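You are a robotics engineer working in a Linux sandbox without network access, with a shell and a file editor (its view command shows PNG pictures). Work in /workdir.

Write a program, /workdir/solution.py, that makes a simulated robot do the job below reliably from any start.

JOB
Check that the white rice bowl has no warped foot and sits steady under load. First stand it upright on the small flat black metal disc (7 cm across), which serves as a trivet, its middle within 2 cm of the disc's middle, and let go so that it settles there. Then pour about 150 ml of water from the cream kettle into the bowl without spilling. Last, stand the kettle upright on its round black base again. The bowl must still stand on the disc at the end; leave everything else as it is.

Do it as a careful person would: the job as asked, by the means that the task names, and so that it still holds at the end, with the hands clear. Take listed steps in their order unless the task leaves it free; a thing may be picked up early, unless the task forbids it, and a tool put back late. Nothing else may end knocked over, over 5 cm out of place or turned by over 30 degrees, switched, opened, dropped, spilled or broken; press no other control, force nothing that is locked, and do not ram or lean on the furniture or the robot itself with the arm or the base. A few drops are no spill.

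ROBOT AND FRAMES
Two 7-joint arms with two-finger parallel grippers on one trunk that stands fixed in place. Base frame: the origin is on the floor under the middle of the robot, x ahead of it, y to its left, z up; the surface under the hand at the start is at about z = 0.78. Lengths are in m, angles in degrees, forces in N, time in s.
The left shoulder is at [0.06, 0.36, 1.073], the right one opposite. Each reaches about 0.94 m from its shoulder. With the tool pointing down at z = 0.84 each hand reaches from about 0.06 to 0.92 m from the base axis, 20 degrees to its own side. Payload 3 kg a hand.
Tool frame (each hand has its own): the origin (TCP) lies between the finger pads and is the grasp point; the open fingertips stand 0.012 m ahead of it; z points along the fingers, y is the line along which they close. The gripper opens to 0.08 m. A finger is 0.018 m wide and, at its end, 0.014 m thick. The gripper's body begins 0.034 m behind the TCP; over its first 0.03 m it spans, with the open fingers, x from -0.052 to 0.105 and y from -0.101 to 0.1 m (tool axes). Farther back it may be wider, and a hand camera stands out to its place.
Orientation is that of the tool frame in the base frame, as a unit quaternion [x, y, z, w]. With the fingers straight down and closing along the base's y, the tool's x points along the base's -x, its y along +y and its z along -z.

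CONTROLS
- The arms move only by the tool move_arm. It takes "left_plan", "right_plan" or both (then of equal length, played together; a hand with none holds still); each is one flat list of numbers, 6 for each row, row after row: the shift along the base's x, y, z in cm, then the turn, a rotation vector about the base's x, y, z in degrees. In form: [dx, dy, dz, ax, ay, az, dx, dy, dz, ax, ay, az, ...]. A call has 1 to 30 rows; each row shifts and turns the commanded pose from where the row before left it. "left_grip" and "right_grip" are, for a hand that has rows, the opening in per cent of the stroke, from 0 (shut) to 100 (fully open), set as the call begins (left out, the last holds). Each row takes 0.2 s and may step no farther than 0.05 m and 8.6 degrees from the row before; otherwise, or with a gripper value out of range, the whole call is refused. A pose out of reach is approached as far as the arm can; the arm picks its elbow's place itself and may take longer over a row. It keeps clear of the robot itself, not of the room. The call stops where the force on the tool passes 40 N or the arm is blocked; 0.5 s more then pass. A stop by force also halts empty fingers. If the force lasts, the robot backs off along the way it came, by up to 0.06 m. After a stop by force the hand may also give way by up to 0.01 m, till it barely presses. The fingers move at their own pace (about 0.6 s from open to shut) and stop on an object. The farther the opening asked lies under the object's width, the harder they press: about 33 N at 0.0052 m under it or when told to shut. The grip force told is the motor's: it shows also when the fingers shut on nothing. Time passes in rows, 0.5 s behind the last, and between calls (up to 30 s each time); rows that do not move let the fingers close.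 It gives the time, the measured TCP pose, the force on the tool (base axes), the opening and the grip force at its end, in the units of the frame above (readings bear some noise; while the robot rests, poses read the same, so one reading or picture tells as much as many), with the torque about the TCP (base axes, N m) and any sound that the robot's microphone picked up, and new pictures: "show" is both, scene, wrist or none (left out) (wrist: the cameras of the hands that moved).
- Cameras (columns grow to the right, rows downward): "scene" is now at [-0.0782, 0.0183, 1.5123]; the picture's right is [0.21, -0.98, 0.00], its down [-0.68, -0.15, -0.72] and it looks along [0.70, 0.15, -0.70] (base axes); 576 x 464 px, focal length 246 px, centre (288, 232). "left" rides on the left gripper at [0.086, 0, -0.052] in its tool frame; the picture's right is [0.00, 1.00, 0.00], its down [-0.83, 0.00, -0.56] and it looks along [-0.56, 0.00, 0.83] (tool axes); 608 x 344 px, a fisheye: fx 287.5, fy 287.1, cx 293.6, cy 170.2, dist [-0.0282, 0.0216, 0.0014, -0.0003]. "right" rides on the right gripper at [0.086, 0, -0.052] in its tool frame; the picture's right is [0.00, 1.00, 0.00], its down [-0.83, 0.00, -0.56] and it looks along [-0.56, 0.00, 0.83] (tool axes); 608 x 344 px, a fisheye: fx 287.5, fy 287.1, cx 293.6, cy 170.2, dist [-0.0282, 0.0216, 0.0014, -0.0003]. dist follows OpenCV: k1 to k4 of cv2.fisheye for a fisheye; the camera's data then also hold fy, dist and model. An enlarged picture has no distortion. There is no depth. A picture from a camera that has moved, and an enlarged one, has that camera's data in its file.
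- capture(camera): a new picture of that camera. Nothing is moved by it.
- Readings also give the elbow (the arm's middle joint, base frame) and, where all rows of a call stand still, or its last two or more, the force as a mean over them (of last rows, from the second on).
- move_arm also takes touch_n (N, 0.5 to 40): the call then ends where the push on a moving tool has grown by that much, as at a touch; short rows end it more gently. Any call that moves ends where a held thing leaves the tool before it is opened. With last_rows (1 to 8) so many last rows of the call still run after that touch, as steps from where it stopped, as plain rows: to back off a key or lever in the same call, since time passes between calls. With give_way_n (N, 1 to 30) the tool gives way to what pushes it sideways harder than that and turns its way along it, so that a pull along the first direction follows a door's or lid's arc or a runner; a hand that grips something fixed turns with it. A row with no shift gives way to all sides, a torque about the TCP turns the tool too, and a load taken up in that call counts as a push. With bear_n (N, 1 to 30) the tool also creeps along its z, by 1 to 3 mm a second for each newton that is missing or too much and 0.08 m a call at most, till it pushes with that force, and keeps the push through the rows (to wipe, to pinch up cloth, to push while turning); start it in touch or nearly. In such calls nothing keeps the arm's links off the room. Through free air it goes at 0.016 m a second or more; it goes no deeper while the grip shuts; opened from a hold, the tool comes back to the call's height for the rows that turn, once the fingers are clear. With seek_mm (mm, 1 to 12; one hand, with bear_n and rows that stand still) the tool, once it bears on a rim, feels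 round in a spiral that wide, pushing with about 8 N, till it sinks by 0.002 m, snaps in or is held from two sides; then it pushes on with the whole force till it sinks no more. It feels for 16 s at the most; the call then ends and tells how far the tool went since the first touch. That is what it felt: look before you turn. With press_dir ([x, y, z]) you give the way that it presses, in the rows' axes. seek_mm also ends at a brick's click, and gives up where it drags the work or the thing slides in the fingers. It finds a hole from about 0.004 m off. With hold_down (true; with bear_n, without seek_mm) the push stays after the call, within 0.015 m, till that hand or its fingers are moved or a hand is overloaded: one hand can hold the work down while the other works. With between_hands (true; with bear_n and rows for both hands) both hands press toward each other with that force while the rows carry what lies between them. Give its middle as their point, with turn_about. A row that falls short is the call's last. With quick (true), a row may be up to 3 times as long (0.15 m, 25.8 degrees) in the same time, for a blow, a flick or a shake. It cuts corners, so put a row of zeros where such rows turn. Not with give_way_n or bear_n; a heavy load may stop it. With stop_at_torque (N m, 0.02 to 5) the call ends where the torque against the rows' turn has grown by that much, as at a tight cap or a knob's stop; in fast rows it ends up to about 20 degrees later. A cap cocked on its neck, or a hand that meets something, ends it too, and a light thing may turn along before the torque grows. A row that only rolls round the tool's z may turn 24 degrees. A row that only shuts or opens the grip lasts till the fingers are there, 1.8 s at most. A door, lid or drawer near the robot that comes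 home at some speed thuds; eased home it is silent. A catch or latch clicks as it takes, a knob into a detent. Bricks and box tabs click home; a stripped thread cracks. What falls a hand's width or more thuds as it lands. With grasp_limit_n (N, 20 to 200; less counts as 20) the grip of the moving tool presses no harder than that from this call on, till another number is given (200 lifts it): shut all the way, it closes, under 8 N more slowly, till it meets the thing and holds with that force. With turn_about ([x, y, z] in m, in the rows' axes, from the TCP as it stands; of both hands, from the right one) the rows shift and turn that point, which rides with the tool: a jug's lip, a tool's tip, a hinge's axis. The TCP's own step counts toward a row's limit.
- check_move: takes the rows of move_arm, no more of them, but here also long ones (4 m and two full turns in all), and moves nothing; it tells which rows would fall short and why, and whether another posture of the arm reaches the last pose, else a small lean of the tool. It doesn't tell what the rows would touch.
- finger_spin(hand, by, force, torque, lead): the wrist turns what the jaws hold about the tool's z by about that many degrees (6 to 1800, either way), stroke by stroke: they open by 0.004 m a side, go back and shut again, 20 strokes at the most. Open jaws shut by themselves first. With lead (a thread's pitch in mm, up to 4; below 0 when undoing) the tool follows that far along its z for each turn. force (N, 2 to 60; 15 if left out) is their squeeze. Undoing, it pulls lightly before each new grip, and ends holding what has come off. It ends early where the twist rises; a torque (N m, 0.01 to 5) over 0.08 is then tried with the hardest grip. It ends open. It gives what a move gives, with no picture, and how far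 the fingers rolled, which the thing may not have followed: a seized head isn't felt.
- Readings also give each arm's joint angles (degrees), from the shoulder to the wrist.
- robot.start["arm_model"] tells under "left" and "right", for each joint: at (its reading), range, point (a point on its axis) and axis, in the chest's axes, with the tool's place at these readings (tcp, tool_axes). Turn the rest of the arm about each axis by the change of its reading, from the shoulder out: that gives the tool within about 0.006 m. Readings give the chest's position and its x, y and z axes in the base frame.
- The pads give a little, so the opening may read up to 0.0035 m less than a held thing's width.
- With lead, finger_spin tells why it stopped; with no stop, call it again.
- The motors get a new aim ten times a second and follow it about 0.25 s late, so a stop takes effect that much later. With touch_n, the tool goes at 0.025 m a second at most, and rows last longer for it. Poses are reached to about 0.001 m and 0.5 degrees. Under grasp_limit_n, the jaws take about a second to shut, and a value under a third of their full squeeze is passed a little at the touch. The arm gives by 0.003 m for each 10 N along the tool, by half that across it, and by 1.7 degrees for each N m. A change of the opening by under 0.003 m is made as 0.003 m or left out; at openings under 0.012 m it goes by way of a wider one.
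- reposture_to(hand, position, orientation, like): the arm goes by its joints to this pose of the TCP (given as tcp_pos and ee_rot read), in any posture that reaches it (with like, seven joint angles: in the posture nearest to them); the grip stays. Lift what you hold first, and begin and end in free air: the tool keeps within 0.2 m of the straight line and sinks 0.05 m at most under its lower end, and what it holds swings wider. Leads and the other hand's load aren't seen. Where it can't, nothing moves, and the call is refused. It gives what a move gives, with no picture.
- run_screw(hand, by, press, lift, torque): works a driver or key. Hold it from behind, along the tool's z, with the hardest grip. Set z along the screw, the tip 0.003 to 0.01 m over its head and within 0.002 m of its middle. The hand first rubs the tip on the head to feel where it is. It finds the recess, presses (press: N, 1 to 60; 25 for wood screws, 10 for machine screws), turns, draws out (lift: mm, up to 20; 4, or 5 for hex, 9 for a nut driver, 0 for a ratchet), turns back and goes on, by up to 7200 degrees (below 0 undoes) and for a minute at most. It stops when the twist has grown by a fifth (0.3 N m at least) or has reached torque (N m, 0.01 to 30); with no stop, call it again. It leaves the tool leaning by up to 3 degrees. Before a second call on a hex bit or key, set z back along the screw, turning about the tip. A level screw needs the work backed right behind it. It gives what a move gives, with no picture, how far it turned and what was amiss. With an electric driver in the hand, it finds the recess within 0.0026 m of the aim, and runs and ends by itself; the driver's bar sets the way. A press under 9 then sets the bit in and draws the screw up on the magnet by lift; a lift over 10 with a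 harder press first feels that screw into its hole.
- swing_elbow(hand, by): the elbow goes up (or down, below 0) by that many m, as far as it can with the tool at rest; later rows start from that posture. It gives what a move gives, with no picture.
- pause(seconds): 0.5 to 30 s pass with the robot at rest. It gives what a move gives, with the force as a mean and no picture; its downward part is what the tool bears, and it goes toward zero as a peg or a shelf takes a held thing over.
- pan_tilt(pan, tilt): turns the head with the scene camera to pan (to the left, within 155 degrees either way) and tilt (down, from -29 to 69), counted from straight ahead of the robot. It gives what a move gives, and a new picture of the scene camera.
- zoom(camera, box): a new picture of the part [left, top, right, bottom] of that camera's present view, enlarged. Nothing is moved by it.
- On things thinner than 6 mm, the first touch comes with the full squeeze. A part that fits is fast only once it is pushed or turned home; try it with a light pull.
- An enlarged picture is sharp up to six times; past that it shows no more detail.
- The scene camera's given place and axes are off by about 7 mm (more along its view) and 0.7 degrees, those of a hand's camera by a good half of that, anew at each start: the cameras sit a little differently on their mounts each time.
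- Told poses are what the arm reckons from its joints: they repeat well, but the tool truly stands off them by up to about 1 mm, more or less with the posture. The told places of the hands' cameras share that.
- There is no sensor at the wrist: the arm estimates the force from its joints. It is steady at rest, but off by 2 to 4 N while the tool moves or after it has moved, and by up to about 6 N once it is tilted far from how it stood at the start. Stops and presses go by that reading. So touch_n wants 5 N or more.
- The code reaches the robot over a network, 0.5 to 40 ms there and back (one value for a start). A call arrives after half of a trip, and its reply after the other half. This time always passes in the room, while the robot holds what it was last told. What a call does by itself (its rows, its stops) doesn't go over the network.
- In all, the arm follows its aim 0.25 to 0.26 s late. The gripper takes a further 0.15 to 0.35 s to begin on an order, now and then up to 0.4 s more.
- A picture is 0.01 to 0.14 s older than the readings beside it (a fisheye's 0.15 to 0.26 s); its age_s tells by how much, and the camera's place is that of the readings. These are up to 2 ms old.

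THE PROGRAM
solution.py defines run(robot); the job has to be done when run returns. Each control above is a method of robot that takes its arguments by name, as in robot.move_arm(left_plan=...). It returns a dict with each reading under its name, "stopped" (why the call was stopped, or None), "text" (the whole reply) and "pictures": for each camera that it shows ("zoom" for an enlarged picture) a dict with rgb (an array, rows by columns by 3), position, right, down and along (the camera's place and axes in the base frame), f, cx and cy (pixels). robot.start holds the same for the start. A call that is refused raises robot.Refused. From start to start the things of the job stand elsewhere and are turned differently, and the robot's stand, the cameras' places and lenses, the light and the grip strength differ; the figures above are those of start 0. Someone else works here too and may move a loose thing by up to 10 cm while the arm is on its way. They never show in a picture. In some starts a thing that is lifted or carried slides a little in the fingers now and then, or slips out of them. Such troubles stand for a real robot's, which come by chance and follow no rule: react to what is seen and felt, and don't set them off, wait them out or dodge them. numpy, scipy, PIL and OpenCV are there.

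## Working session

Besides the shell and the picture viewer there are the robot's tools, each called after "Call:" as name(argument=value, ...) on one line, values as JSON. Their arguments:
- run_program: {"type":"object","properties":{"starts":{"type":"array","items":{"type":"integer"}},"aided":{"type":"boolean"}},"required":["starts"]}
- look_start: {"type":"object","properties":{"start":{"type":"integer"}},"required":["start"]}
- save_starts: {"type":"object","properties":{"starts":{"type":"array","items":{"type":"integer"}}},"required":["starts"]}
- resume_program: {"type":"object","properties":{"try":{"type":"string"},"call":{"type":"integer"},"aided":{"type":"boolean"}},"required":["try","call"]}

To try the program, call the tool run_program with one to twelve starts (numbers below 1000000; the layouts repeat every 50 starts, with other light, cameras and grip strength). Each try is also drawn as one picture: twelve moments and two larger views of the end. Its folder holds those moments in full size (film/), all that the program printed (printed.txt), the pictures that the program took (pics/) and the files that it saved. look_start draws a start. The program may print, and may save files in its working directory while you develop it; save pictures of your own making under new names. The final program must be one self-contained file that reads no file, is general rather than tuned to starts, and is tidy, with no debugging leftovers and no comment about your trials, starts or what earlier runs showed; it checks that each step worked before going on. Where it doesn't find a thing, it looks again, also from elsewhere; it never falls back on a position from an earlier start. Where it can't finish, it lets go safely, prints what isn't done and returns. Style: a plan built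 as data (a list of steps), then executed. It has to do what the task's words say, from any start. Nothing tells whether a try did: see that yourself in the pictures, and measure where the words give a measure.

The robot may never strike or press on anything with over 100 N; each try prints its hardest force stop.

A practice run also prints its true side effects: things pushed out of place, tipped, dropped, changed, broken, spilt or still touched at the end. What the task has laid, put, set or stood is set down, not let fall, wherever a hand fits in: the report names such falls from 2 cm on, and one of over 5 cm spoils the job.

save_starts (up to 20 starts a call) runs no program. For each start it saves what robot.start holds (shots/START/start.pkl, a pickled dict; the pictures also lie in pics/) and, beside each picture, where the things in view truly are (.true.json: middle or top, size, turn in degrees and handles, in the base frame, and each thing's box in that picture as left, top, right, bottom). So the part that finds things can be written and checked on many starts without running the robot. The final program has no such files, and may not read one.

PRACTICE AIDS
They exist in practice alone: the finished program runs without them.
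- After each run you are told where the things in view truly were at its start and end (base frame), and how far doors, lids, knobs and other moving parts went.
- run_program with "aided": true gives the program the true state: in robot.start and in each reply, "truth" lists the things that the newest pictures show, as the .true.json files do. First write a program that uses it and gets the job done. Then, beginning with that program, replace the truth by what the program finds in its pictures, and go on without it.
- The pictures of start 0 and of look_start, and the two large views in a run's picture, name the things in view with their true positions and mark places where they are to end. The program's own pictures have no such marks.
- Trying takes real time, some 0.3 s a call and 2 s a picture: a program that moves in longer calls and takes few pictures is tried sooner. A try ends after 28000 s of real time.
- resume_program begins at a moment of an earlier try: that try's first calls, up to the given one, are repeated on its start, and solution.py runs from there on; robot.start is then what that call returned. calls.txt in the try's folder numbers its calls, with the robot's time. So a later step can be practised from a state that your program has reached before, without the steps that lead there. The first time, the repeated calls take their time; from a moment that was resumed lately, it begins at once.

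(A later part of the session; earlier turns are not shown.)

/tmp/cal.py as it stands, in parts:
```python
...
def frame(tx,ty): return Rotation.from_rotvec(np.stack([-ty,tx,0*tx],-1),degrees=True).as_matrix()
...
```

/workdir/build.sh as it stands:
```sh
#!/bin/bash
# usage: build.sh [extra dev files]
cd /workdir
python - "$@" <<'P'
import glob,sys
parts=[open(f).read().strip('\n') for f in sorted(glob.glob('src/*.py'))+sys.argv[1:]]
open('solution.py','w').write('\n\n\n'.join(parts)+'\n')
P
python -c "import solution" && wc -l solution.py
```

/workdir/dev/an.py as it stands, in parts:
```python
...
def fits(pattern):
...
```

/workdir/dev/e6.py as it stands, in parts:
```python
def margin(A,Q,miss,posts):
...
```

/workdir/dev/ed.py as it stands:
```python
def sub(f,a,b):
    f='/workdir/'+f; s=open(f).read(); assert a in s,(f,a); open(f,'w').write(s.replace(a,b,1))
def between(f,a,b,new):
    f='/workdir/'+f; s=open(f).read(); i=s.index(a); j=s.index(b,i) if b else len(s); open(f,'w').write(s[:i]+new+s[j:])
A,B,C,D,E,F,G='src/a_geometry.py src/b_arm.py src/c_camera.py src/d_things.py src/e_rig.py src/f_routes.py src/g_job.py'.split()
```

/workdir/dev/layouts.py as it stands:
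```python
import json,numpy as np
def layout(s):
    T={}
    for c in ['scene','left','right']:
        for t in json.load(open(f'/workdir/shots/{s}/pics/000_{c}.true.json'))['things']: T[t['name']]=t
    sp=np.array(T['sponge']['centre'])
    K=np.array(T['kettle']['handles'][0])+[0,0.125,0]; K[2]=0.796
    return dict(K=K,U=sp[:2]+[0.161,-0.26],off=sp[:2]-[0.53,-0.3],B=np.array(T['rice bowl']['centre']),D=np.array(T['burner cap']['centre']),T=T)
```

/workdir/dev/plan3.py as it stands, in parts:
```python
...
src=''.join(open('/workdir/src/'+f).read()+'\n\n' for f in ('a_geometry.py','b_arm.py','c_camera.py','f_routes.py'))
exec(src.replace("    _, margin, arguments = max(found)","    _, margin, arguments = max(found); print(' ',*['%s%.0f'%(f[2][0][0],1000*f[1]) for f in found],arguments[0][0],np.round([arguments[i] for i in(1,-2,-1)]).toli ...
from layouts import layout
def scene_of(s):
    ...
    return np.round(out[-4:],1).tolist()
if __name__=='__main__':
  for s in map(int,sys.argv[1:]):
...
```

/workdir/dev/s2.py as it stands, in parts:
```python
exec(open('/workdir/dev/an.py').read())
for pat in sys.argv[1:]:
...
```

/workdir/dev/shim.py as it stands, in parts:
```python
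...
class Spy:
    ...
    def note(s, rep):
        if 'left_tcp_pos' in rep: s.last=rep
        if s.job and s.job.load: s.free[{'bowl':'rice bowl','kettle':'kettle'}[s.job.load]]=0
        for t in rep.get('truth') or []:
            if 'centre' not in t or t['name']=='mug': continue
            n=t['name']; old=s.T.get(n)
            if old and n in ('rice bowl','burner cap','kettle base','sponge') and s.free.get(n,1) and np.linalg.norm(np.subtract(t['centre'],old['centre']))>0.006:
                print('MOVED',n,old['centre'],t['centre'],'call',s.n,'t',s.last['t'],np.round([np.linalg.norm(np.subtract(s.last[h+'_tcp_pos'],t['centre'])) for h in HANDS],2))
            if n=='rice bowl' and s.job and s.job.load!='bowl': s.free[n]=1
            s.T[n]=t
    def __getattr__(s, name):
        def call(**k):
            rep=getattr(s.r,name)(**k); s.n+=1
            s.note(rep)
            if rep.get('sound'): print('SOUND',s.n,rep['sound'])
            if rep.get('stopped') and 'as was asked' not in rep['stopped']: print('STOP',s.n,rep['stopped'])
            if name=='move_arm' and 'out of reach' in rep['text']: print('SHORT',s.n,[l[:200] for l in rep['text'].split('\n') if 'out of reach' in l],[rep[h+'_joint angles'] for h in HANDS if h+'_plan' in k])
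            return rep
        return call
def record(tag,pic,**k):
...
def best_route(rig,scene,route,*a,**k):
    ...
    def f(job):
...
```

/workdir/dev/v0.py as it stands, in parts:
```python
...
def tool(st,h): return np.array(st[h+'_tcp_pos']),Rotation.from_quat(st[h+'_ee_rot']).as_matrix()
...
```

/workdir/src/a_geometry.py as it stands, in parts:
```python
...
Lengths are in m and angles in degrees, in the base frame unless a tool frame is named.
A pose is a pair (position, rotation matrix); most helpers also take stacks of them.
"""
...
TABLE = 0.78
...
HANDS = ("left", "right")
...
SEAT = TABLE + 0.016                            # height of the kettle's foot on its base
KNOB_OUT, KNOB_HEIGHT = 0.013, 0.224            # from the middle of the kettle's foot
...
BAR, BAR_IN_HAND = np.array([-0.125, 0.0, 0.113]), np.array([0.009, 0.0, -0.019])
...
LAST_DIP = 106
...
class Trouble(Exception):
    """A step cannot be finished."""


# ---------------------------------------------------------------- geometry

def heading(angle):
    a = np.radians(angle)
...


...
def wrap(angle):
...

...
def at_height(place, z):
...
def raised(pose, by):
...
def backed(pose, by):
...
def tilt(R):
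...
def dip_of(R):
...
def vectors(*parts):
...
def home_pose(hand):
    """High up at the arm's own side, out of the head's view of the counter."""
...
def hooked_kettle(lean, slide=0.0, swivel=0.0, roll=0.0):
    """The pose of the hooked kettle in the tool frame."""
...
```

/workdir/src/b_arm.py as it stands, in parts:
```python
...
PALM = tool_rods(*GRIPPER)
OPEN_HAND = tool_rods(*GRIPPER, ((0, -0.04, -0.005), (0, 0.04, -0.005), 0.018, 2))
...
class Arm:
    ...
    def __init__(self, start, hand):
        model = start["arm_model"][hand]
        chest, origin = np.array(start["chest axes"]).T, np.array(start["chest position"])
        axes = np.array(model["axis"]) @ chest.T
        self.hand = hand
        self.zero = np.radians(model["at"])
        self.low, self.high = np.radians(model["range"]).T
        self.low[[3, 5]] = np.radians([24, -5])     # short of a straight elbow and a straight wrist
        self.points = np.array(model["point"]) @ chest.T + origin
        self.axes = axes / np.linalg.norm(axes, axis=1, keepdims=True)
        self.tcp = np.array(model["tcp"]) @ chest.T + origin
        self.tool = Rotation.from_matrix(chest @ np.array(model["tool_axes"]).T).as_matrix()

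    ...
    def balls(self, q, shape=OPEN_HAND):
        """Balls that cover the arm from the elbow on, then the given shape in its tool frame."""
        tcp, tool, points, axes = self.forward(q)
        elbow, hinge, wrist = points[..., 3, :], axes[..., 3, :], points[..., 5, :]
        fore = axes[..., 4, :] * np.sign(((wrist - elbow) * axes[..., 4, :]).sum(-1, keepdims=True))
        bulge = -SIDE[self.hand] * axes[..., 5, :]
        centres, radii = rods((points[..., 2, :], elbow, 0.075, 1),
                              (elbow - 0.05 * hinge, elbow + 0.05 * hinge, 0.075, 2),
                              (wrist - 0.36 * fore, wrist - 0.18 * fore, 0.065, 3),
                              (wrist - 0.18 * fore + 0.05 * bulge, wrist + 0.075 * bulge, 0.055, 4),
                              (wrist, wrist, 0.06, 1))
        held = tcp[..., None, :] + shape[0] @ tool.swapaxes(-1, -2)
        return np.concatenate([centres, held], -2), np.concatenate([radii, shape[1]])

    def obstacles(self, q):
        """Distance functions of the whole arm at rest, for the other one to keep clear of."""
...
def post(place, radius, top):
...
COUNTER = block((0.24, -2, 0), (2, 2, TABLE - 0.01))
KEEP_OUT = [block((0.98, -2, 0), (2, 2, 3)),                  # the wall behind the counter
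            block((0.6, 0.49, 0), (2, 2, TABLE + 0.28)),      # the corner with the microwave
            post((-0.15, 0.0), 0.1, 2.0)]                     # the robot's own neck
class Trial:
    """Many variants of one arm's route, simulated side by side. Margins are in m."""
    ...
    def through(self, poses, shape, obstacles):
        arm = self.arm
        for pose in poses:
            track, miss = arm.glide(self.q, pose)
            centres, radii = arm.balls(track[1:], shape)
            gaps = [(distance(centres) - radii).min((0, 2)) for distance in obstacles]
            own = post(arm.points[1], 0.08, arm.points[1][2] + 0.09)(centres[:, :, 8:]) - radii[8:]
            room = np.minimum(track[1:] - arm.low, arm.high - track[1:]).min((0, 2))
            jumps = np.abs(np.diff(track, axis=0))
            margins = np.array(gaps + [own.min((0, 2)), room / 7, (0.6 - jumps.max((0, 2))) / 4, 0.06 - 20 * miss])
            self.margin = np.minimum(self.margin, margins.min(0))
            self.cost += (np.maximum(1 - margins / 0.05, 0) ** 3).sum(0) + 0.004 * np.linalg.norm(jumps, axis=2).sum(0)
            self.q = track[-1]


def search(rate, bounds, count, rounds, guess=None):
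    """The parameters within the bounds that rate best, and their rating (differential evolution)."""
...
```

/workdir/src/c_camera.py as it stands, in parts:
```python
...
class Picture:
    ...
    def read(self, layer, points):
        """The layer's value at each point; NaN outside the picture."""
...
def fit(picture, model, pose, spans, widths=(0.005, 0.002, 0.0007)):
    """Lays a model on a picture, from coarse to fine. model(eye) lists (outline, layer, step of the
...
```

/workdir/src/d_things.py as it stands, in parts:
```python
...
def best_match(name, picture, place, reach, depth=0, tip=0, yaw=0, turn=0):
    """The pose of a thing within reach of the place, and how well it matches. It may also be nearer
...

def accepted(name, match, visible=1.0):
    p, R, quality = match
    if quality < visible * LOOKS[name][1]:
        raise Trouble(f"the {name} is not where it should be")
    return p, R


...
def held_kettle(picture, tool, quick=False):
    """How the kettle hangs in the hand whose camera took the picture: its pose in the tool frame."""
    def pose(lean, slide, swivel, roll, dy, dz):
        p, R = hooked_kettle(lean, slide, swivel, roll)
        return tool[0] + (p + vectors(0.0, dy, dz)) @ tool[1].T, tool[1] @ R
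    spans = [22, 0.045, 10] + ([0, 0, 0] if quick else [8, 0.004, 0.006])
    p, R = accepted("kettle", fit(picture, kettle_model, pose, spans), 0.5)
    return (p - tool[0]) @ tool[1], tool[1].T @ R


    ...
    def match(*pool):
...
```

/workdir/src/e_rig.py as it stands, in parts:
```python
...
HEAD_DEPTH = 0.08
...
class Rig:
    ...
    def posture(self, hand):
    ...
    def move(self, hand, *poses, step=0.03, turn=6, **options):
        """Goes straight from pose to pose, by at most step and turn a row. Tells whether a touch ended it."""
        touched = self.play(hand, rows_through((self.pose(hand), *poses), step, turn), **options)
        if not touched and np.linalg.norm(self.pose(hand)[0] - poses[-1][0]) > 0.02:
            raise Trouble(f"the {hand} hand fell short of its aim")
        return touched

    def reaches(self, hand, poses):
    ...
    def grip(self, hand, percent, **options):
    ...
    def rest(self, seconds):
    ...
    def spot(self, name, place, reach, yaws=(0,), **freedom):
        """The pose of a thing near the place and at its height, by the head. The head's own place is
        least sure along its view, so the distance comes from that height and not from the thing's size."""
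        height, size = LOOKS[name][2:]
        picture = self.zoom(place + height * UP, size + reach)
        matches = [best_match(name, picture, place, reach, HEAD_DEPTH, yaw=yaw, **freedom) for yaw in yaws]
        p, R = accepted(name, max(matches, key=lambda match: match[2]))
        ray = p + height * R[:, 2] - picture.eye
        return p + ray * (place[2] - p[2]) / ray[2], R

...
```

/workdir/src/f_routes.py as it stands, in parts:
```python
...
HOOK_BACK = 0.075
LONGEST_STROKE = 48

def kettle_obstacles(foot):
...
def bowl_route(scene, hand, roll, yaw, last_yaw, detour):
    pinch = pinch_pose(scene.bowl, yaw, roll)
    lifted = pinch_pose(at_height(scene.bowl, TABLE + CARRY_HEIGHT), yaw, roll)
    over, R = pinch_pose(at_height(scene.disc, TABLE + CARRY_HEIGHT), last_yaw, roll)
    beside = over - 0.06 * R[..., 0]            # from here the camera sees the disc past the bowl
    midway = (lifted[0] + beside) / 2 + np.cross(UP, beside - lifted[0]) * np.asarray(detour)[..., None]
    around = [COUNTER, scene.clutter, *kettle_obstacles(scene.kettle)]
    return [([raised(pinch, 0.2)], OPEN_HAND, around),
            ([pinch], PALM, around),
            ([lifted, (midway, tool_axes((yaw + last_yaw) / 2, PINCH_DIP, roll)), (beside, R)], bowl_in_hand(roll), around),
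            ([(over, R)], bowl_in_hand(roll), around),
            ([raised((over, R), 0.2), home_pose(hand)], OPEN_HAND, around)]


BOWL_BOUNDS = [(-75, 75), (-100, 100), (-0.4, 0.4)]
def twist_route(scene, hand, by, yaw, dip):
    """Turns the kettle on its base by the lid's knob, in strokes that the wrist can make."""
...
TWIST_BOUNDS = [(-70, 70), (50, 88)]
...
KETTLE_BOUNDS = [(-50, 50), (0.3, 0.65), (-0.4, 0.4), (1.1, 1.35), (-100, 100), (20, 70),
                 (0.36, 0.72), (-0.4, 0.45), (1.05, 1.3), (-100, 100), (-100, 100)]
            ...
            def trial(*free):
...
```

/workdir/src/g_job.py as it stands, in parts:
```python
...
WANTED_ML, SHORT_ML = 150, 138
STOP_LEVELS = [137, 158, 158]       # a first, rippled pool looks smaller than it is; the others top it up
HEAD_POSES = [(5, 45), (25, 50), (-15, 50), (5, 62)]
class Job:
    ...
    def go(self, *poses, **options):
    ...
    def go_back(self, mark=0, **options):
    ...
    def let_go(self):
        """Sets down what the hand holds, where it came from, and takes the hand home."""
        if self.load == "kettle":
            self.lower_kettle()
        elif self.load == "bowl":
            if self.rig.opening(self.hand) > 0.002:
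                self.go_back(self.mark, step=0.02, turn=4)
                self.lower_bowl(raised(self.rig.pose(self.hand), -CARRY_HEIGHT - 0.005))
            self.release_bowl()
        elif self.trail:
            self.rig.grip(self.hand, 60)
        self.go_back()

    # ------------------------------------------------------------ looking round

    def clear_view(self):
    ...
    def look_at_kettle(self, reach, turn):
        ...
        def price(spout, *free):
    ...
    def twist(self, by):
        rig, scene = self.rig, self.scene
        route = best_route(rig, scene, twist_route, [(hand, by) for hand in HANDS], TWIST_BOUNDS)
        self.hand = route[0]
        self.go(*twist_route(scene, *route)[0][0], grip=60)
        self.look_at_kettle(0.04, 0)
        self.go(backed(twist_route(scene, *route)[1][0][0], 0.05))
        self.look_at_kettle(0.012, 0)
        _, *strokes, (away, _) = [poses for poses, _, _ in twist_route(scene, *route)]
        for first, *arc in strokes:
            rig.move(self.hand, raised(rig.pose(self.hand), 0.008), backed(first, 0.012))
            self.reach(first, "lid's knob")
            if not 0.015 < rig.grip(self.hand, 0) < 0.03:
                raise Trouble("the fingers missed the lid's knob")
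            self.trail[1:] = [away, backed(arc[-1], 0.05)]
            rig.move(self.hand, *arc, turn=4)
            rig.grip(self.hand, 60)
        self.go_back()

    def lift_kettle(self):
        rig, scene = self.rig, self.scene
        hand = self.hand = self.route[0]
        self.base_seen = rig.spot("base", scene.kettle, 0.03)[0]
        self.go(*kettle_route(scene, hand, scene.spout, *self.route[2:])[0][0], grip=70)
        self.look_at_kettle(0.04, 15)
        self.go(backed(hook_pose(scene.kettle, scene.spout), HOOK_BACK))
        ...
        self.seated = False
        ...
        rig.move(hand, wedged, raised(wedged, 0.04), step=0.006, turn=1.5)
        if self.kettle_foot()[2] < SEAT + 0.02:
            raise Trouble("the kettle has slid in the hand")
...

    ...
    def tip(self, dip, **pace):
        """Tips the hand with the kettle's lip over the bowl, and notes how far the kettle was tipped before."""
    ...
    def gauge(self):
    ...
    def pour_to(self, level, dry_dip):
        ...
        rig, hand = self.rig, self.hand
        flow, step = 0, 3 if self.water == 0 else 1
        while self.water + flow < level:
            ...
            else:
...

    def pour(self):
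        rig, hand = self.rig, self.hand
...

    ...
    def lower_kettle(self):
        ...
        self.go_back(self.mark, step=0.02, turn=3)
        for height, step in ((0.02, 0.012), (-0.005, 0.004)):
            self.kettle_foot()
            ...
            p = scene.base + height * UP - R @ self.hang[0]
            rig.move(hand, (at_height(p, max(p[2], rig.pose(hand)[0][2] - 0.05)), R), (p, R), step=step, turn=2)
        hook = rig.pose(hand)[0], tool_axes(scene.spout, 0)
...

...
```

View /tmp/m.png

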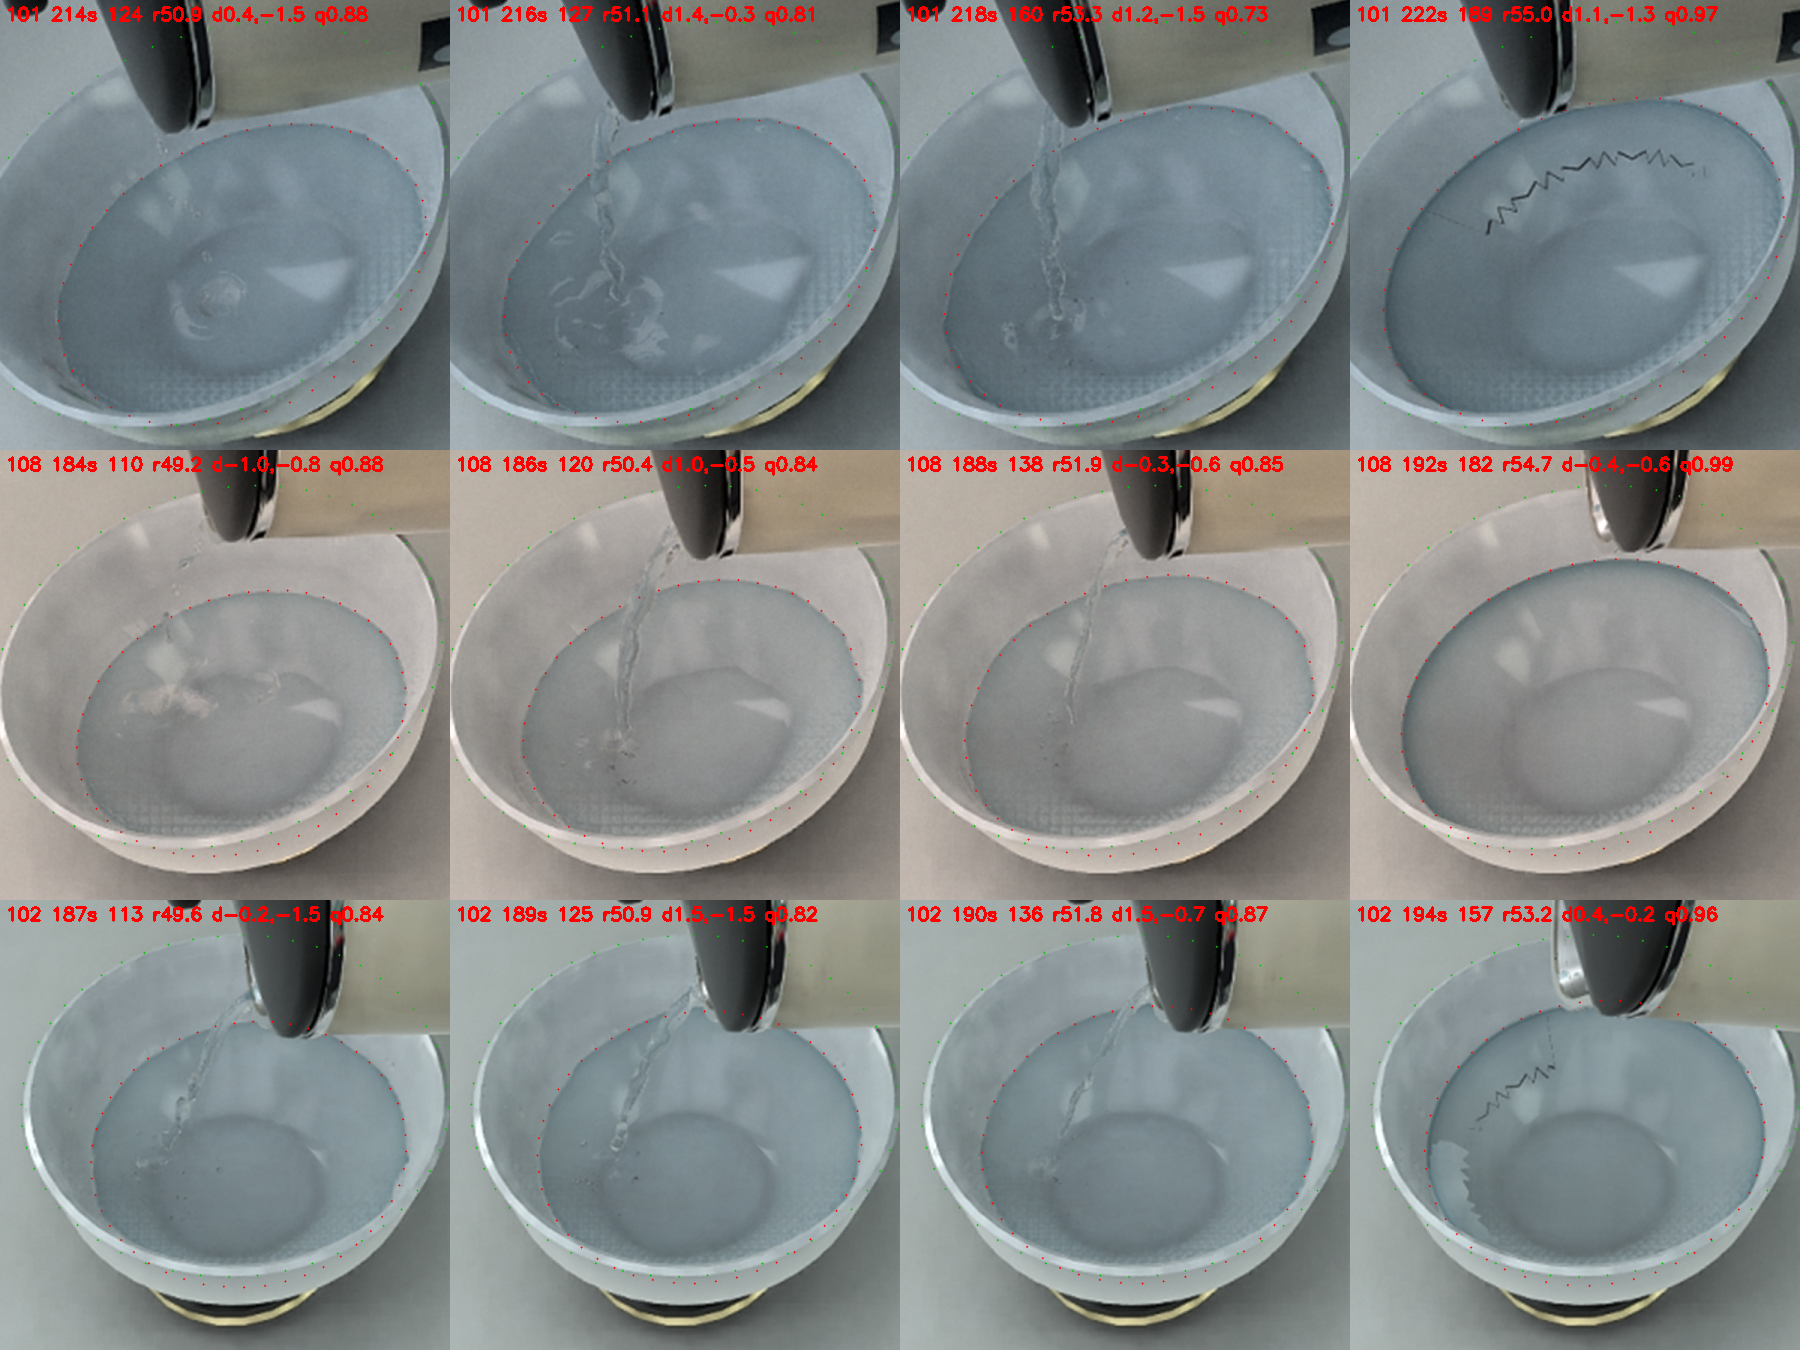

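```bash
cd /workdir; export OMP_NUM_THREADS=1; cat > /tmp/t.py <<'P'
exec(open('/workdir/dev/an.py').read())
E=[e for p in ('027','028') for e in fits(p) if 'kettle_foot' in e['line']]
print(len(E)); res=[]; t0=time.time()
for e in E:
    h=min(HANDS,key=lambda h:np.linalg.norm(np.subtract(e['rd'][h+'_tcp_pos'],e['pic']['position']))); tl=tool(e['rd'],h)
    def pose(lean, slide, swivel, roll, dy, dz):
        p, R = hooked_kettle(lean, slide, swivel, roll)
        return tl[0] + (p + vectors(0.0, dy, dz)) @ tl[1].T, tl[1] @ R
    r=[fit(e['P'],kettle_model,pose,[22,0.045,10,8,0.004,0.006]) for _ in range(4)]
    res.append([(q,1000*np.linalg.norm(p+R@BAR-np.array(e['T']['kettle']['handles'][0])),tilt(R)-e['tilt']) for p,R,q in r])
res=np.array(res); print((time.time()-t0)/res[...,0].size)
for n in (1,2,4):
    g=res.reshape(-1,n,3); b=g[np.arange(len(g)),g[...,0].argmax(1)]
    print(n,'err pct',np.percentile(b[:,1],[50,90,97,100]).round(1),'tilt',np.percentile(abs(b[:,2]),[50,90,97,100]).round(1))
b=res[np.arange(len(res)),res[...,0].argmax(1)]
for e,x in zip(E,b):
    if x[1]>6 or abs(x[2])>3: print(e['run'],e['line'],x.round(2))
P
python /tmp/t.py
```

```text
45
0.6213782853550381
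1 err pct [ 3.3  5.5 10.2 15.8] tilt [0.6 2.9 3.5 4. ]
2 err pct [ 3.3  5.4  6.4 10.5] tilt [0.6 2.4 3.4 4. ]
4 err pct [3.3 5.4 5.9 6.5] tilt [0.6 1.9 3.2 3.5]
028_start101 carry_kettle/kettle_foot [ 0.5   5.45 -3.52]
028_start102 carry_kettle/kettle_foot [ 0.61  6.5  -3.34]
028_start104 lift_kettle/kettle_foot [0.61 6.1  0.48]
```

```bash
cd /workdir; export OMP_NUM_THREADS=1; cat > /tmp/p.py <<'P'
exec(open('dev/ed.py').read())
sub(A,'''    """A step cannot be finished."""
''','''    """A step cannot be finished."""


class OutOfReach(Trouble):
    """The hand ended short of its aim."""
''')
sub(B,'np.radians([24, -5])','np.radians([27, -5])')
sub(B,'''        self.axes = axes''','''        self.span = np.linalg.norm(np.diff(self.points[[1, 3, 5]], axis=0), axis=1).sum()
        self.axes = axes''')
sub(B,'''            jumps = np.abs''','''            slack = arm.span - np.linalg.norm(centres[:, :, 10] - arm.points[1], axis=-1).max(0)
            jumps = np.abs''')
sub(B,'''np.array(gaps + [own.min((0, 2)), room / 7, (0.6 - jumps.max((0, 2))) / 4, 0.06 - 20 * miss])''','''np.array([*gaps, own.min((0, 2)), room / 7, 1.5 * slack - 0.01,
                                (0.6 - jumps.max((0, 2))) / 4, 0.06 - 20 * miss])''')
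sub(B,'''        """Balls that cover the arm from the elbow on, then the given shape in its tool frame."""''','''        """Balls that cover the arm from the elbow to the wrist (ball 10), then the shape in its tool frame."""''')
sub(E,'raise Trouble(f"the {hand} hand fell short','raise OutOfReach(f"the {hand} hand fell short')
between(F,'    around = [COUNTER, scene.clutter, *kettle_obstacles(scene.kettle)]\n    return [([raised(backed(strokes','\n\nTWIST_BOUNDS','''    over = at_height(scene.kettle, SEAT + KNOB_HEIGHT + 0.15) - 0.09 * heading(yaw)
    around = [COUNTER, scene.clutter, *kettle_obstacles(scene.kettle)]
    return [([(over, strokes[0][0][1]), backed(strokes[0][0], 0.05)], OPEN_HAND, around[:2]),
            *[(stroke, PALM, around) for stroke in strokes],
            ([backed(strokes[-1][-1], 0.05), (over, strokes[-1][-1][1]), home_pose(hand)], OPEN_HAND, around[:2])]
''')
between(G,'        self.go(*twist_route(scene, *route)[0][0], grip=60)','        for first, *arc','''        for k, reach in enumerate((0.04, 0.012)):
            self.go(twist_route(scene, *route)[0][0][k], grip=60)
            self.look_at_kettle(reach, 0)
        _, *strokes, (_, away, _) = [poses for poses, _, _ in twist_route(scene, *route)]
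''')
sub(G,'''            self.rig.grip(self.hand, 60)
        self.go_back()
''','''            self.rig.grip(self.hand, 60)
        while self.trail:
            with suppress(OutOfReach):
                self.rig.move(self.hand, self.trail.pop())
''')
between(G,'        flow, step = 0,','    def pour(self)','''        flow, settled = 0, True
        while self.water + flow < level:
            dip, missing, then = dip_of(rig.pose(hand)[1]), level - self.water, rig.readings["t"]
            if flow > missing / 6 or not settled:
                settled = True
                rig.rest(0.5)
            elif dip < LAST_DIP:
                settled = self.water == 0
                self.tip(dip + np.clip(max(dry_dip - dip, missing / 45), 0.8, 3), step=0.01, turn=1.5)
            else:
                return
            lapse = rig.readings["t"] - then
            water = self.gauge() or self.water + flow * lapse
            flow, self.water = (flow + (water - self.water) / lapse) / 2, water

''')
sub(G,'[137, 158, 158]','[135, 158, 158]')
sub(G,'''        for height, step in ((0.02, 0.012), (-0.005, 0.004)):''','''        for height, pace in ((0.02, {"step": 0.012}), (-0.015, {"step": 0.003, "touch_n": 12})):''')
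sub(G,'(p, R), step=step, turn=2)','(p, R), turn=2, **pace)')
sub(D,'''    p, R = accepted("kettle", fit(picture, kettle_model, pose, spans), 0.5)''','''    p, R = accepted("kettle", best_of(fit(picture, kettle_model, pose, spans) for _ in range(1 if quick else 3)), 0.5)''')
sub(D,'def accepted(','''def best_of(matches):
    return max(matches, key=lambda match: match[2])


def accepted(''')
between(E,'        matches = [best_match','        ray =','''        p, R = accepted(name, best_of(best_match(name, picture, place, reach, HEAD_DEPTH, yaw=yaw, **freedom) for yaw in yaws))
''')
sub('dev/shim.py',"            return rep\n","            if k.get('touch_n')==12: print('seat',rep['stopped'] and 'touch',[rep[h+'_ft_force'][2] for h in HANDS if h+'_plan' in k],end='; ')\n            return rep\n")
P
python /tmp/p.py; ./build.sh dev/shim.py
cat > dev/plan4.py <<'P'
exec(open('/workdir/dev/plan3.py').read().split("if __name__")[0].replace('''src.replace("    _, margin, arguments = max(found)"''','''src.replace("XXXX"'''))
_max=max
def max(*a,**k):
    r=_max(*a,**k)
    if len(a)==1 and isinstance(r,tuple): globals()['LM']=' '.join('%s%.0f'%(f[2][0][0],1000*f[1]) for f in a[0])+' ->%s%.0f'%(r[2][0][0],1000*r[1])
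    return r
for s in map(int,sys.argv[1:]):
    rig,L,sc=scene_of(s); rig.reaches=lambda *a:True; t0=time.time(); out='%d %s %s'%(s,L['D'][:2].round(2),L['K'][:2].round(2))
    try:
        a=best_route(rig,sc,kettle_route,[(h,) for h in HANDS],KETTLE_BOUNDS,160,12,lambda spout,*f:0.001*(abs(wrap(spout-90))+abs(f[-2]-spout)+abs(f[-1]))); out+=' K: '+LM+' %.0f'%a[1]
        t=best_route(rig,sc,twist_route,[(h,1.05*(a[1]-90)) for h in HANDS],TWIST_BOUNDS); out+=' | T: '+LM+str(np.round(t[2:]))
    except Trouble as e: out+=' TROUBLE '+LM
    sc.bowl=at_height(L['B'],TABLE)
    try: best_route(rig,sc,bowl_route,[(h, roll) for h in HANDS for roll in (90, -90)], BOWL_BOUNDS); out+=' | B: '+LM.split()[-1]
    except Trouble as e: out+=' BOWL TROUBLE '+LM
    print(out,'%.0fs'%(time.time()-t0),flush=True)
P
(python dev/plan4.py $(seq 0 2 39) > /tmp/a.txt 2>&1 &  python dev/plan4.py $(seq 1 2 39) > /tmp/b.txt 2>&1; wait); cat /tmp/a.txt /tmp/b.txt | sort -n
```

```text
1241 solution.py
0 [0.38 0.33] [ 0.79 -0.1 ] K: l21 r21 ->l21 23 | T: l18 r43 ->r43[23. 80.] | B: ->r54 15s
1 [0.33 0.41] [ 0.79 -0.08] K: l21 r-787 ->l21 25 | T: l22 r42 ->r42[22. 79.] | B: ->r51 16s
2 [0.37 0.13] [ 0.71 -0.09] K: l21 r21 ->l21 33 | T: l47 r52 ->r52[20. 85.] | B: ->l49 13s
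3 [0.48 0.11] [ 0.79 -0.07] K: l21 r21 ->r21 41 | T: l30 r42 ->r42[18. 77.] | B: ->l58 14s
4 [ 0.38 -0.14] [ 0.79 -0.34] K: l-300 r21 ->r21 -42 | T: l-10045 r35 ->r35[-64.  80.] | B: ->l58 16s
5 [0.43 0.04] [ 0.84 -0.25] K: l17 r-1 ->l17 -49 | T: l-9047 r33 ->r33[-14.  76.] | B: ->l35 16s
6 [0.37 0.04] [ 0.79 -0.2 ] K: l21 r12 ->l21 5 | T: l-6339 r48 ->r48[-12.  83.] | B: ->l56 15s
7 [0.5  0.33] [ 0.84 -0.24] K: l21 r17 ->l21 -17 | T: l-8541 r36 ->r36[-12.  75.] | B: ->l21 17s
8 [0.4  0.28] [ 0.88 -0.19] K: l21 r14 ->l21 -17 | T: l-9061 r24 ->r24[ 8. 64.] | B: ->l38 16s
9 [0.36 0.29] [ 0.88 -0.09] K: l21 r-2 ->l21 9 | T: l-5578 r-6 l-6062 r-5 l-6333 r-6 l-5693 r-10 ->r-10[ 3. 58.] | B: ->l-8 26s
10 [ 0.42 -0.04] [ 0.88 -0.19] K: l-5 r21 ->r21 -29 | T: l-9018 r24 ->r24[ 9. 65.] | B: ->r51 17s
11 [0.34 0.04] [ 0.79 -0.16] K: l21 r-15 ->l21 12 | T: l-4 r43 ->r43[-23.  79.] | B: ->l42 15s
12 [0.37 0.21] [ 0.79 -0.12] K: l21 r21 ->r21 40 | T: l16 r47 ->r47[16. 81.] | B: ->l49 15s
13 [0.54 0.22] [ 0.84 -0.29] K: l-3 r-45 l-3 r-47 l-2 r-45 l-3 r-45 ->l-3 -27 | T: l-10746 r21 ->r21[-40.  69.] | B: ->l59 56s
14 [0.34 0.39] [ 0.83 -0.09] K: l21 r-16 ->l21 19 | T: l4 r32 ->r32[10. 70.] | B: ->l18 16s
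15 [0.42 0.01] [ 0.75 -0.19] K: l21 r21 ->r21 31 | T: l10 r50 ->r50[19. 84.] | B: ->r56 16s
16 [0.44 0.17] [ 0.88 -0.14] K: l21 r-69 ->l21 -2 | T: l-6851 r21 ->r21[12. 62.] | B: ->l56 16s
17 [0.41 0.19] [ 0.79 -0.19] K: l21 r-31 ->l21 7 | T: l-6319 r48 ->r48[-9. 82.] | B: ->l53 15s
18 [ 0.4  -0.12] [ 0.84 -0.26] K: l11 r21 ->r21 -33 | T: l-9292 r30 ->r30[-20.  74.] | B: ->l58 17s
19 [0.44 0.45] [ 0.79 -0.04] K: l21 r-4160 ->l21 32 | T: l33 r37 ->r37[22. 74.] | B: ->l41 16s
20 [0.46 0.32] [ 0.83 -0.14] K: l21 r-17 ->l21 10 | T: l-5461 r37 ->r37[12. 74.] | B: ->l47 16s
21 [ 0.42 -0.15] [ 0.79 -0.27] K: l-127 r1 l17 r1 ->l17 -50 | T: l-6849 r45 ->r45[-55.  84.] | B: ->r56 28s
22 [0.41 0.29] [ 0.86 -0.14] K: l21 r12 ->l21 4 | T: l-6319 r28 ->r28[12. 67.] | B: ->l45 15s
23 [0.32 0.22] [ 0.79 -0.13] K: l21 r21 ->r21 39 | T: l14 r47 ->r47[21. 82.] | B: ->r48 15s
24 [0.33 0.32] [ 0.79 -0.01] K: l21 r21 ->l21 35 | T: l37 r35 ->l37[-33.  70.] | B: ->r48 15s
25 [ 0.46 -0.1 ] [ 0.79 -0.3 ] TROUBLE l-28 r-18 l9 r21 l11 r-173 l11 r21 ->r-173 | B: ->r51 55s
26 [0.38 0.46] [ 0.79 -0.09] K: l21 r-3818 ->l21 25 | T: l21 r43 ->r43[22. 79.] | B: ->r23 15s
27 [0.46 0.42] [ 0.79 -0.14] K: l21 r-1821 ->l21 16 | T: l-5 r44 ->r44[-15.  79.] | B: ->l46 16s
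28 [0.37 0.38] [ 0.79 -0.17] K: l21 r-10 ->l21 10 | T: l-13 r48 ->r48[-2. 82.] | B: ->r58 15s
29 [0.48 0.18] [ 0.84 -0.18] K: l21 r20 ->l21 -7 | T: l-6741 r36 ->r36[10. 74.] | B: ->l50 17s
30 [0.41 0.06] [ 0.84 -0.09] K: l21 r-7 ->l21 17 | T: l-10 r28 ->r28[13. 67.] | B: ->l56 16s
31 [0.43 0.34] [ 0.79 -0.12] K: l21 r18 ->l21 20 | T: l13 r45 ->r45[20. 81.] | B: ->l45 15s
32 [0.35 0.31] [ 0.7  -0.19] K: l21 r21 ->r21 40 | T: l32 r56 ->r56[20. 88.] | B: ->r49 16s
33 [ 0.5  -0.15] [ 0.84 -0.28] K: l-43 r-7 l6 r-8 ->l6 -50 | T: l-10412 r26 ->r26[-33.  73.] | B: ->l59 30s
34 [0.48 0.38] [ 0.72 -0.14] K: l21 r-82 ->l21 24 | T: l34 r54 ->r54[16. 87.] | B: ->l50 15s
35 [0.36 0.21] [ 0.7  -0.14] K: l21 r21 ->r21 39 | T: l42 r53 ->r53[24. 86.] | B: ->l49 14s
36 [0.48 0.29] [ 0.79 -0.2 ] K: l21 r-24 ->l21 3 | T: l-4420 r49 ->r49[-15.  83.] | B: ->l58 17s
37 [ 0.32 -0.12] [ 0.79 -0.25] K: l-49 r21 ->r21 -50 | T: l-6692 r48 ->r48[-34.  85.] | B: ->l58 15s
38 [0.37 0.05] [ 0.72 -0.14] K: l21 r21 ->r21 36 | T: l36 r52 ->r52[18. 85.] | B: ->l48 15s
39 [0.44 0.16] [ 0.79 -0.23] K: l21 r7 ->l21 -2 | T: l-5959 r48 ->r48[-23.  83.] | B: ->l50 15s
```

```bash
cd /workdir; export OMP_NUM_THREADS=1; cat > /tmp/p.py <<'P'
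exec(open('dev/ed.py').read())
between(F,'            free, score = search','        if found and','''            free = search(lambda *x: -trial(*x).cost - price(*x), bounds, count, rounds)[0]
            arguments, result = (hand, *fixed, *free), trial(*free[:, None])
            if rig.reaches(hand, [pose for leg in route(scene, *arguments) for pose in leg[0]]):
                found.append((-result.cost[0] - price(*free), result.margin[0], arguments))
''')
P
python /tmp/p.py
cat > dev/plan5.py <<'P'
s_=open('/workdir/dev/plan3.py').read().split("if __name__")[0].replace('''src.replace("    _, margin, arguments = max(found)"''','''src.replace("            self.q = track[-1]","            self.q = track[-1]; DBG and print(np.round(pose[0].ravel(),2),np.round(margins[:,0]*1000).astype(int),np.degrees(self.q[0]).round().astype(int))").replace("XXXX"''')
exec(s_); DBG=0; np.set_printoptions(linewidth=200,suppress=True)
def explain(rig,scene,route,a):
    global DBG; DBG=1; hand=a[0]; other=HANDS[hand=='left']; print(a[0],np.round(a[1:],2),'wall micro neck urn other other2 | leg obstacles | own joints slack jump miss')
    room = KEEP_OUT + [post(scene.urn, 0.16, TABLE + 0.44), *rig.arms[other].obstacles(rig.posture(other))]
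    t=Trial(rig.arms[hand], rig.posture(hand),1)
    for poses,shape,ob in route(scene,*a): t.through(poses,shape,room+ob)
    DBG=0
s=int(sys.argv[1]); rig,L,sc=scene_of(s); rig.reaches=lambda *a:True
for w in sys.argv[2:]:
    if w=='k': explain(rig,sc,kettle_route,best_route(rig,sc,kettle_route,[(h,) for h in HANDS],KETTLE_BOUNDS,160,12,lambda spout,*f:0.001*(abs(wrap(spout-90))+abs(f[-2]-spout)+abs(f[-1]))))
    if w=='t': explain(rig,sc,twist_route,best_route(rig,sc,twist_route,[(h,-45) for h in HANDS],TWIST_BOUNDS))
    if w=='b': sc.bowl=at_height(L['B'],TABLE); explain(rig,sc,bowl_route,best_route(rig,sc,bowl_route,[(h, roll) for h in HANDS for roll in (90, -90)], BOWL_BOUNDS))
P
python dev/plan5.py 9 t b > /tmp/a.txt & python dev/plan5.py 13 k; wait; cat /tmp/a.txt
```

```text
left [-26.6    0.62   0.4    1.35 100.    59.87   0.51   0.32   1.29   8.59  76.18] wall micro neck urn other other2 | leg obstacles | own joints slack jump miss
[0.62 0.4  1.35] [243 261 212 647 536 536 506 441 467 631 671 248  97  51  82  58] [ 29  12 -26  66 -25 108 -84]
[ 0.68 -0.21  1.05] [249 283 187 144 360 337 191 214 248  77 120 283  43 107  73  43] [  51   41   -9   81 -147   34  -23]
[ 0.68 -0.21  0.9 ] [290 390 202 149 380 321  41 143 164 439  33  97 126  60] [  51   55   -8   78 -151   45  -15]
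[ 0.75 -0.25  0.9 ] [223 340 229  93 410 318  41  90 158 476  32  -3  45  36] [  44   76   -5   40 -144   29  -27]
[ 0.75 -0.25  0.9 ] [222 350 242  92 440 320  21  88 154 502  36   0  97  49] [  47   77   -8   43 -150   41  -19]
[ 0.75 -0.25  0.94] [222 356 239  92 418 318  61  99 181 501  36   9 123  58] [  48   71   -8   48 -150   40  -19]
[ 0.71 -0.23  1.  ] [240 372 218 107 382 322 101 127 206 470  38  37  96  48] [  50   52   -9   68 -146   32  -22]
[0.51 0.32 1.29] [116 114 185 108 390 362 116  51 176  96  46 129  74  52] [  32  -49  -23  148  -86   29 -103]
[0.51 0.32 1.29] [285 114 269 657 621 601 338  96  64 536 150  60] [  32  -49  -23  148  -86   29 -103]
[0.52 0.01 1.05] [293 140 175 251 265 261  78 231  41  99  66 118  66  43] [ 39  31  16  83 -42 111 -39]
[0.52 0.05 1.05] [354 288 206 286 294 296  71 234  41 355 163 160 102  60] [ 27  16  18 101 -31  89 -42]
[0.52 0.05 1.06] [352 277 205 348 347 348  72 233  38 332 164 227 120  60] [ 22   9  19 108 -20  76 -48]
[0.52 0.07 1.06] [349 275 201 402 409 400  87 238  39 309 144 300 101  56] [ 17   2  17 116  -8  66 -57]
[0.52 0.07 1.06] [348 273 198 404 429 402  86 237  39 303 133 329  94  58] [ 15  -1  16 121   4  58 -66]
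[0.53 0.09 1.08] [345 265 195 413 458 409 105 240  36 298 126 348 111  60] [ 13  -4  14 123  13  57 -75]
right [-45.    -2.69  56.01] wall micro neck urn other other2 | leg obstacles | own joints slack jump miss
[ 0.79 -0.09  1.17] [161 511 226  30 488 469 371 325 202 110 123  97  58] [ 38  25 -22  85  13  39  -7]
[ 0.85 -0.09  1.06] [ 97 489 261 155 498 449 263 231 456  96  78 111  59] [ 32  41 -18  73  20  34 -11]
[ 0.88 -0.08  1.02] [ 75 477 310 153 524 443 221 204  20  22 504  91  45 107  58] [ 30  50 -17  64  20  34 -11]
[ 0.88 -0.08  1.02] [ 84 464 292 164 505 422 221 197  20  22 505  84  36 105  60] [ 36  54 -27  61  17  37  10]
[ 0.89 -0.08  1.02] [ 81 457 286 185 494 412 221 193  20  22 512  66  19 107  59] [ 39  59 -35  53  14  44  29]
[ 0.89 -0.08  1.02] [ 58 446 291 180 493 414 221 180  20  22 524  15  -8  91  49] [ 36  69 -40  33  13  60  48]
[ 0.86 -0.07  1.06] [ 84 440 267 208 461 400 263 209 517  53   9  84  27] [ 44  59 -43  48  12  57  47]
[ 0.79 -0.09  1.17] [120 460 191 178 429 386 317 268 464  91  45  84  26] [ 59  39 -50  72   5  56  45]
[ 0.32 -0.52  1.28] [205 533 177  45 436 426 389 359 200  72 141  65   5] [ 53 -70 -34 122 -37 119  20]
left [-90.    22.54  99.05  -0.11] wall micro neck urn other other2 | leg obstacles | own joints slack jump miss
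[0.72 0.18 1.03] [177 143 172 430 546 509 234 168 174 222 198 103 215 107  59] [ 23  20  -6 102 -12  45 -43]
[0.72 0.18 0.83] [177 206 278 430 559 477  66  38  99 174 367  73 232 116  59] [ 23  38  -8 105 -15  24 -37]
[0.72 0.18 0.86] [142 206 299 430 565 483  75  -8  99 174 372  79 237 135  60] [ 23  35  -8 106 -14  27 -38]
[0.58 0.24 0.86] [191 131 237 449 549 478  75  41 134 209 259  77 298  87  60] [ 40  19 -25 132 -19  28   4]
[0.43 0.24 0.86] [366 131 214 496 556 449  75 216 246 321 160  56 463  83  60] [ 53   3 -32 152 -22  37  50]
[0.37 0.23 0.86] [513 244 217 527 593 433  75 309 366 441 110  35 631 111  59] [ 55  -5 -30 160 -28  38  58]
[0.37 0.23 1.06] [513 279 243 527 541 435 131 378 373 444  99  39 536  86  57] [ 56 -34 -24 148 -25  77  55]
[0.32 0.52 1.28] [523 273 301 577 585 506 303 399 442 506 107  62 342 104  59] [ 45 -65 -34 123 -34 114  14]
```

```bash
cd /workdir; export OMP_NUM_THREADS=1; sed -i 's/^LONGEST_STROKE = 48/LONGEST_STROKE = 38/' src/f_routes.py; python dev/plan4.py 9 16 > /tmp/a.txt & python dev/plan4.py 25 8; wait; cat /tmp/a.txt; ./build.sh dev/shim.py
```

```text
25 [ 0.46 -0.1 ] [ 0.79 -0.3 ] K: l-23 r21 ->r21 -11 | T: l-8872 r35 ->r35[-62.  76.] | B: ->r52 16s
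8 [0.4  0.28] [ 0.88 -0.19] K: l21 r-349 ->l21 -16 | T: l-9043 r24 ->r24[ 9. 64.] | B: ->l38 17s
9 [0.36 0.29] [ 0.88 -0.09] K: l21 r0 ->l21 9 | T: l-5936 r16 ->r16[11. 58.] | B: ->l-8 23s
16 [0.44 0.17] [ 0.88 -0.14] K: l21 r-142 ->l21 -2 | T: l-6646 r21 ->r21[11. 62.] | B: ->l50 17s
1241 solution.py
```

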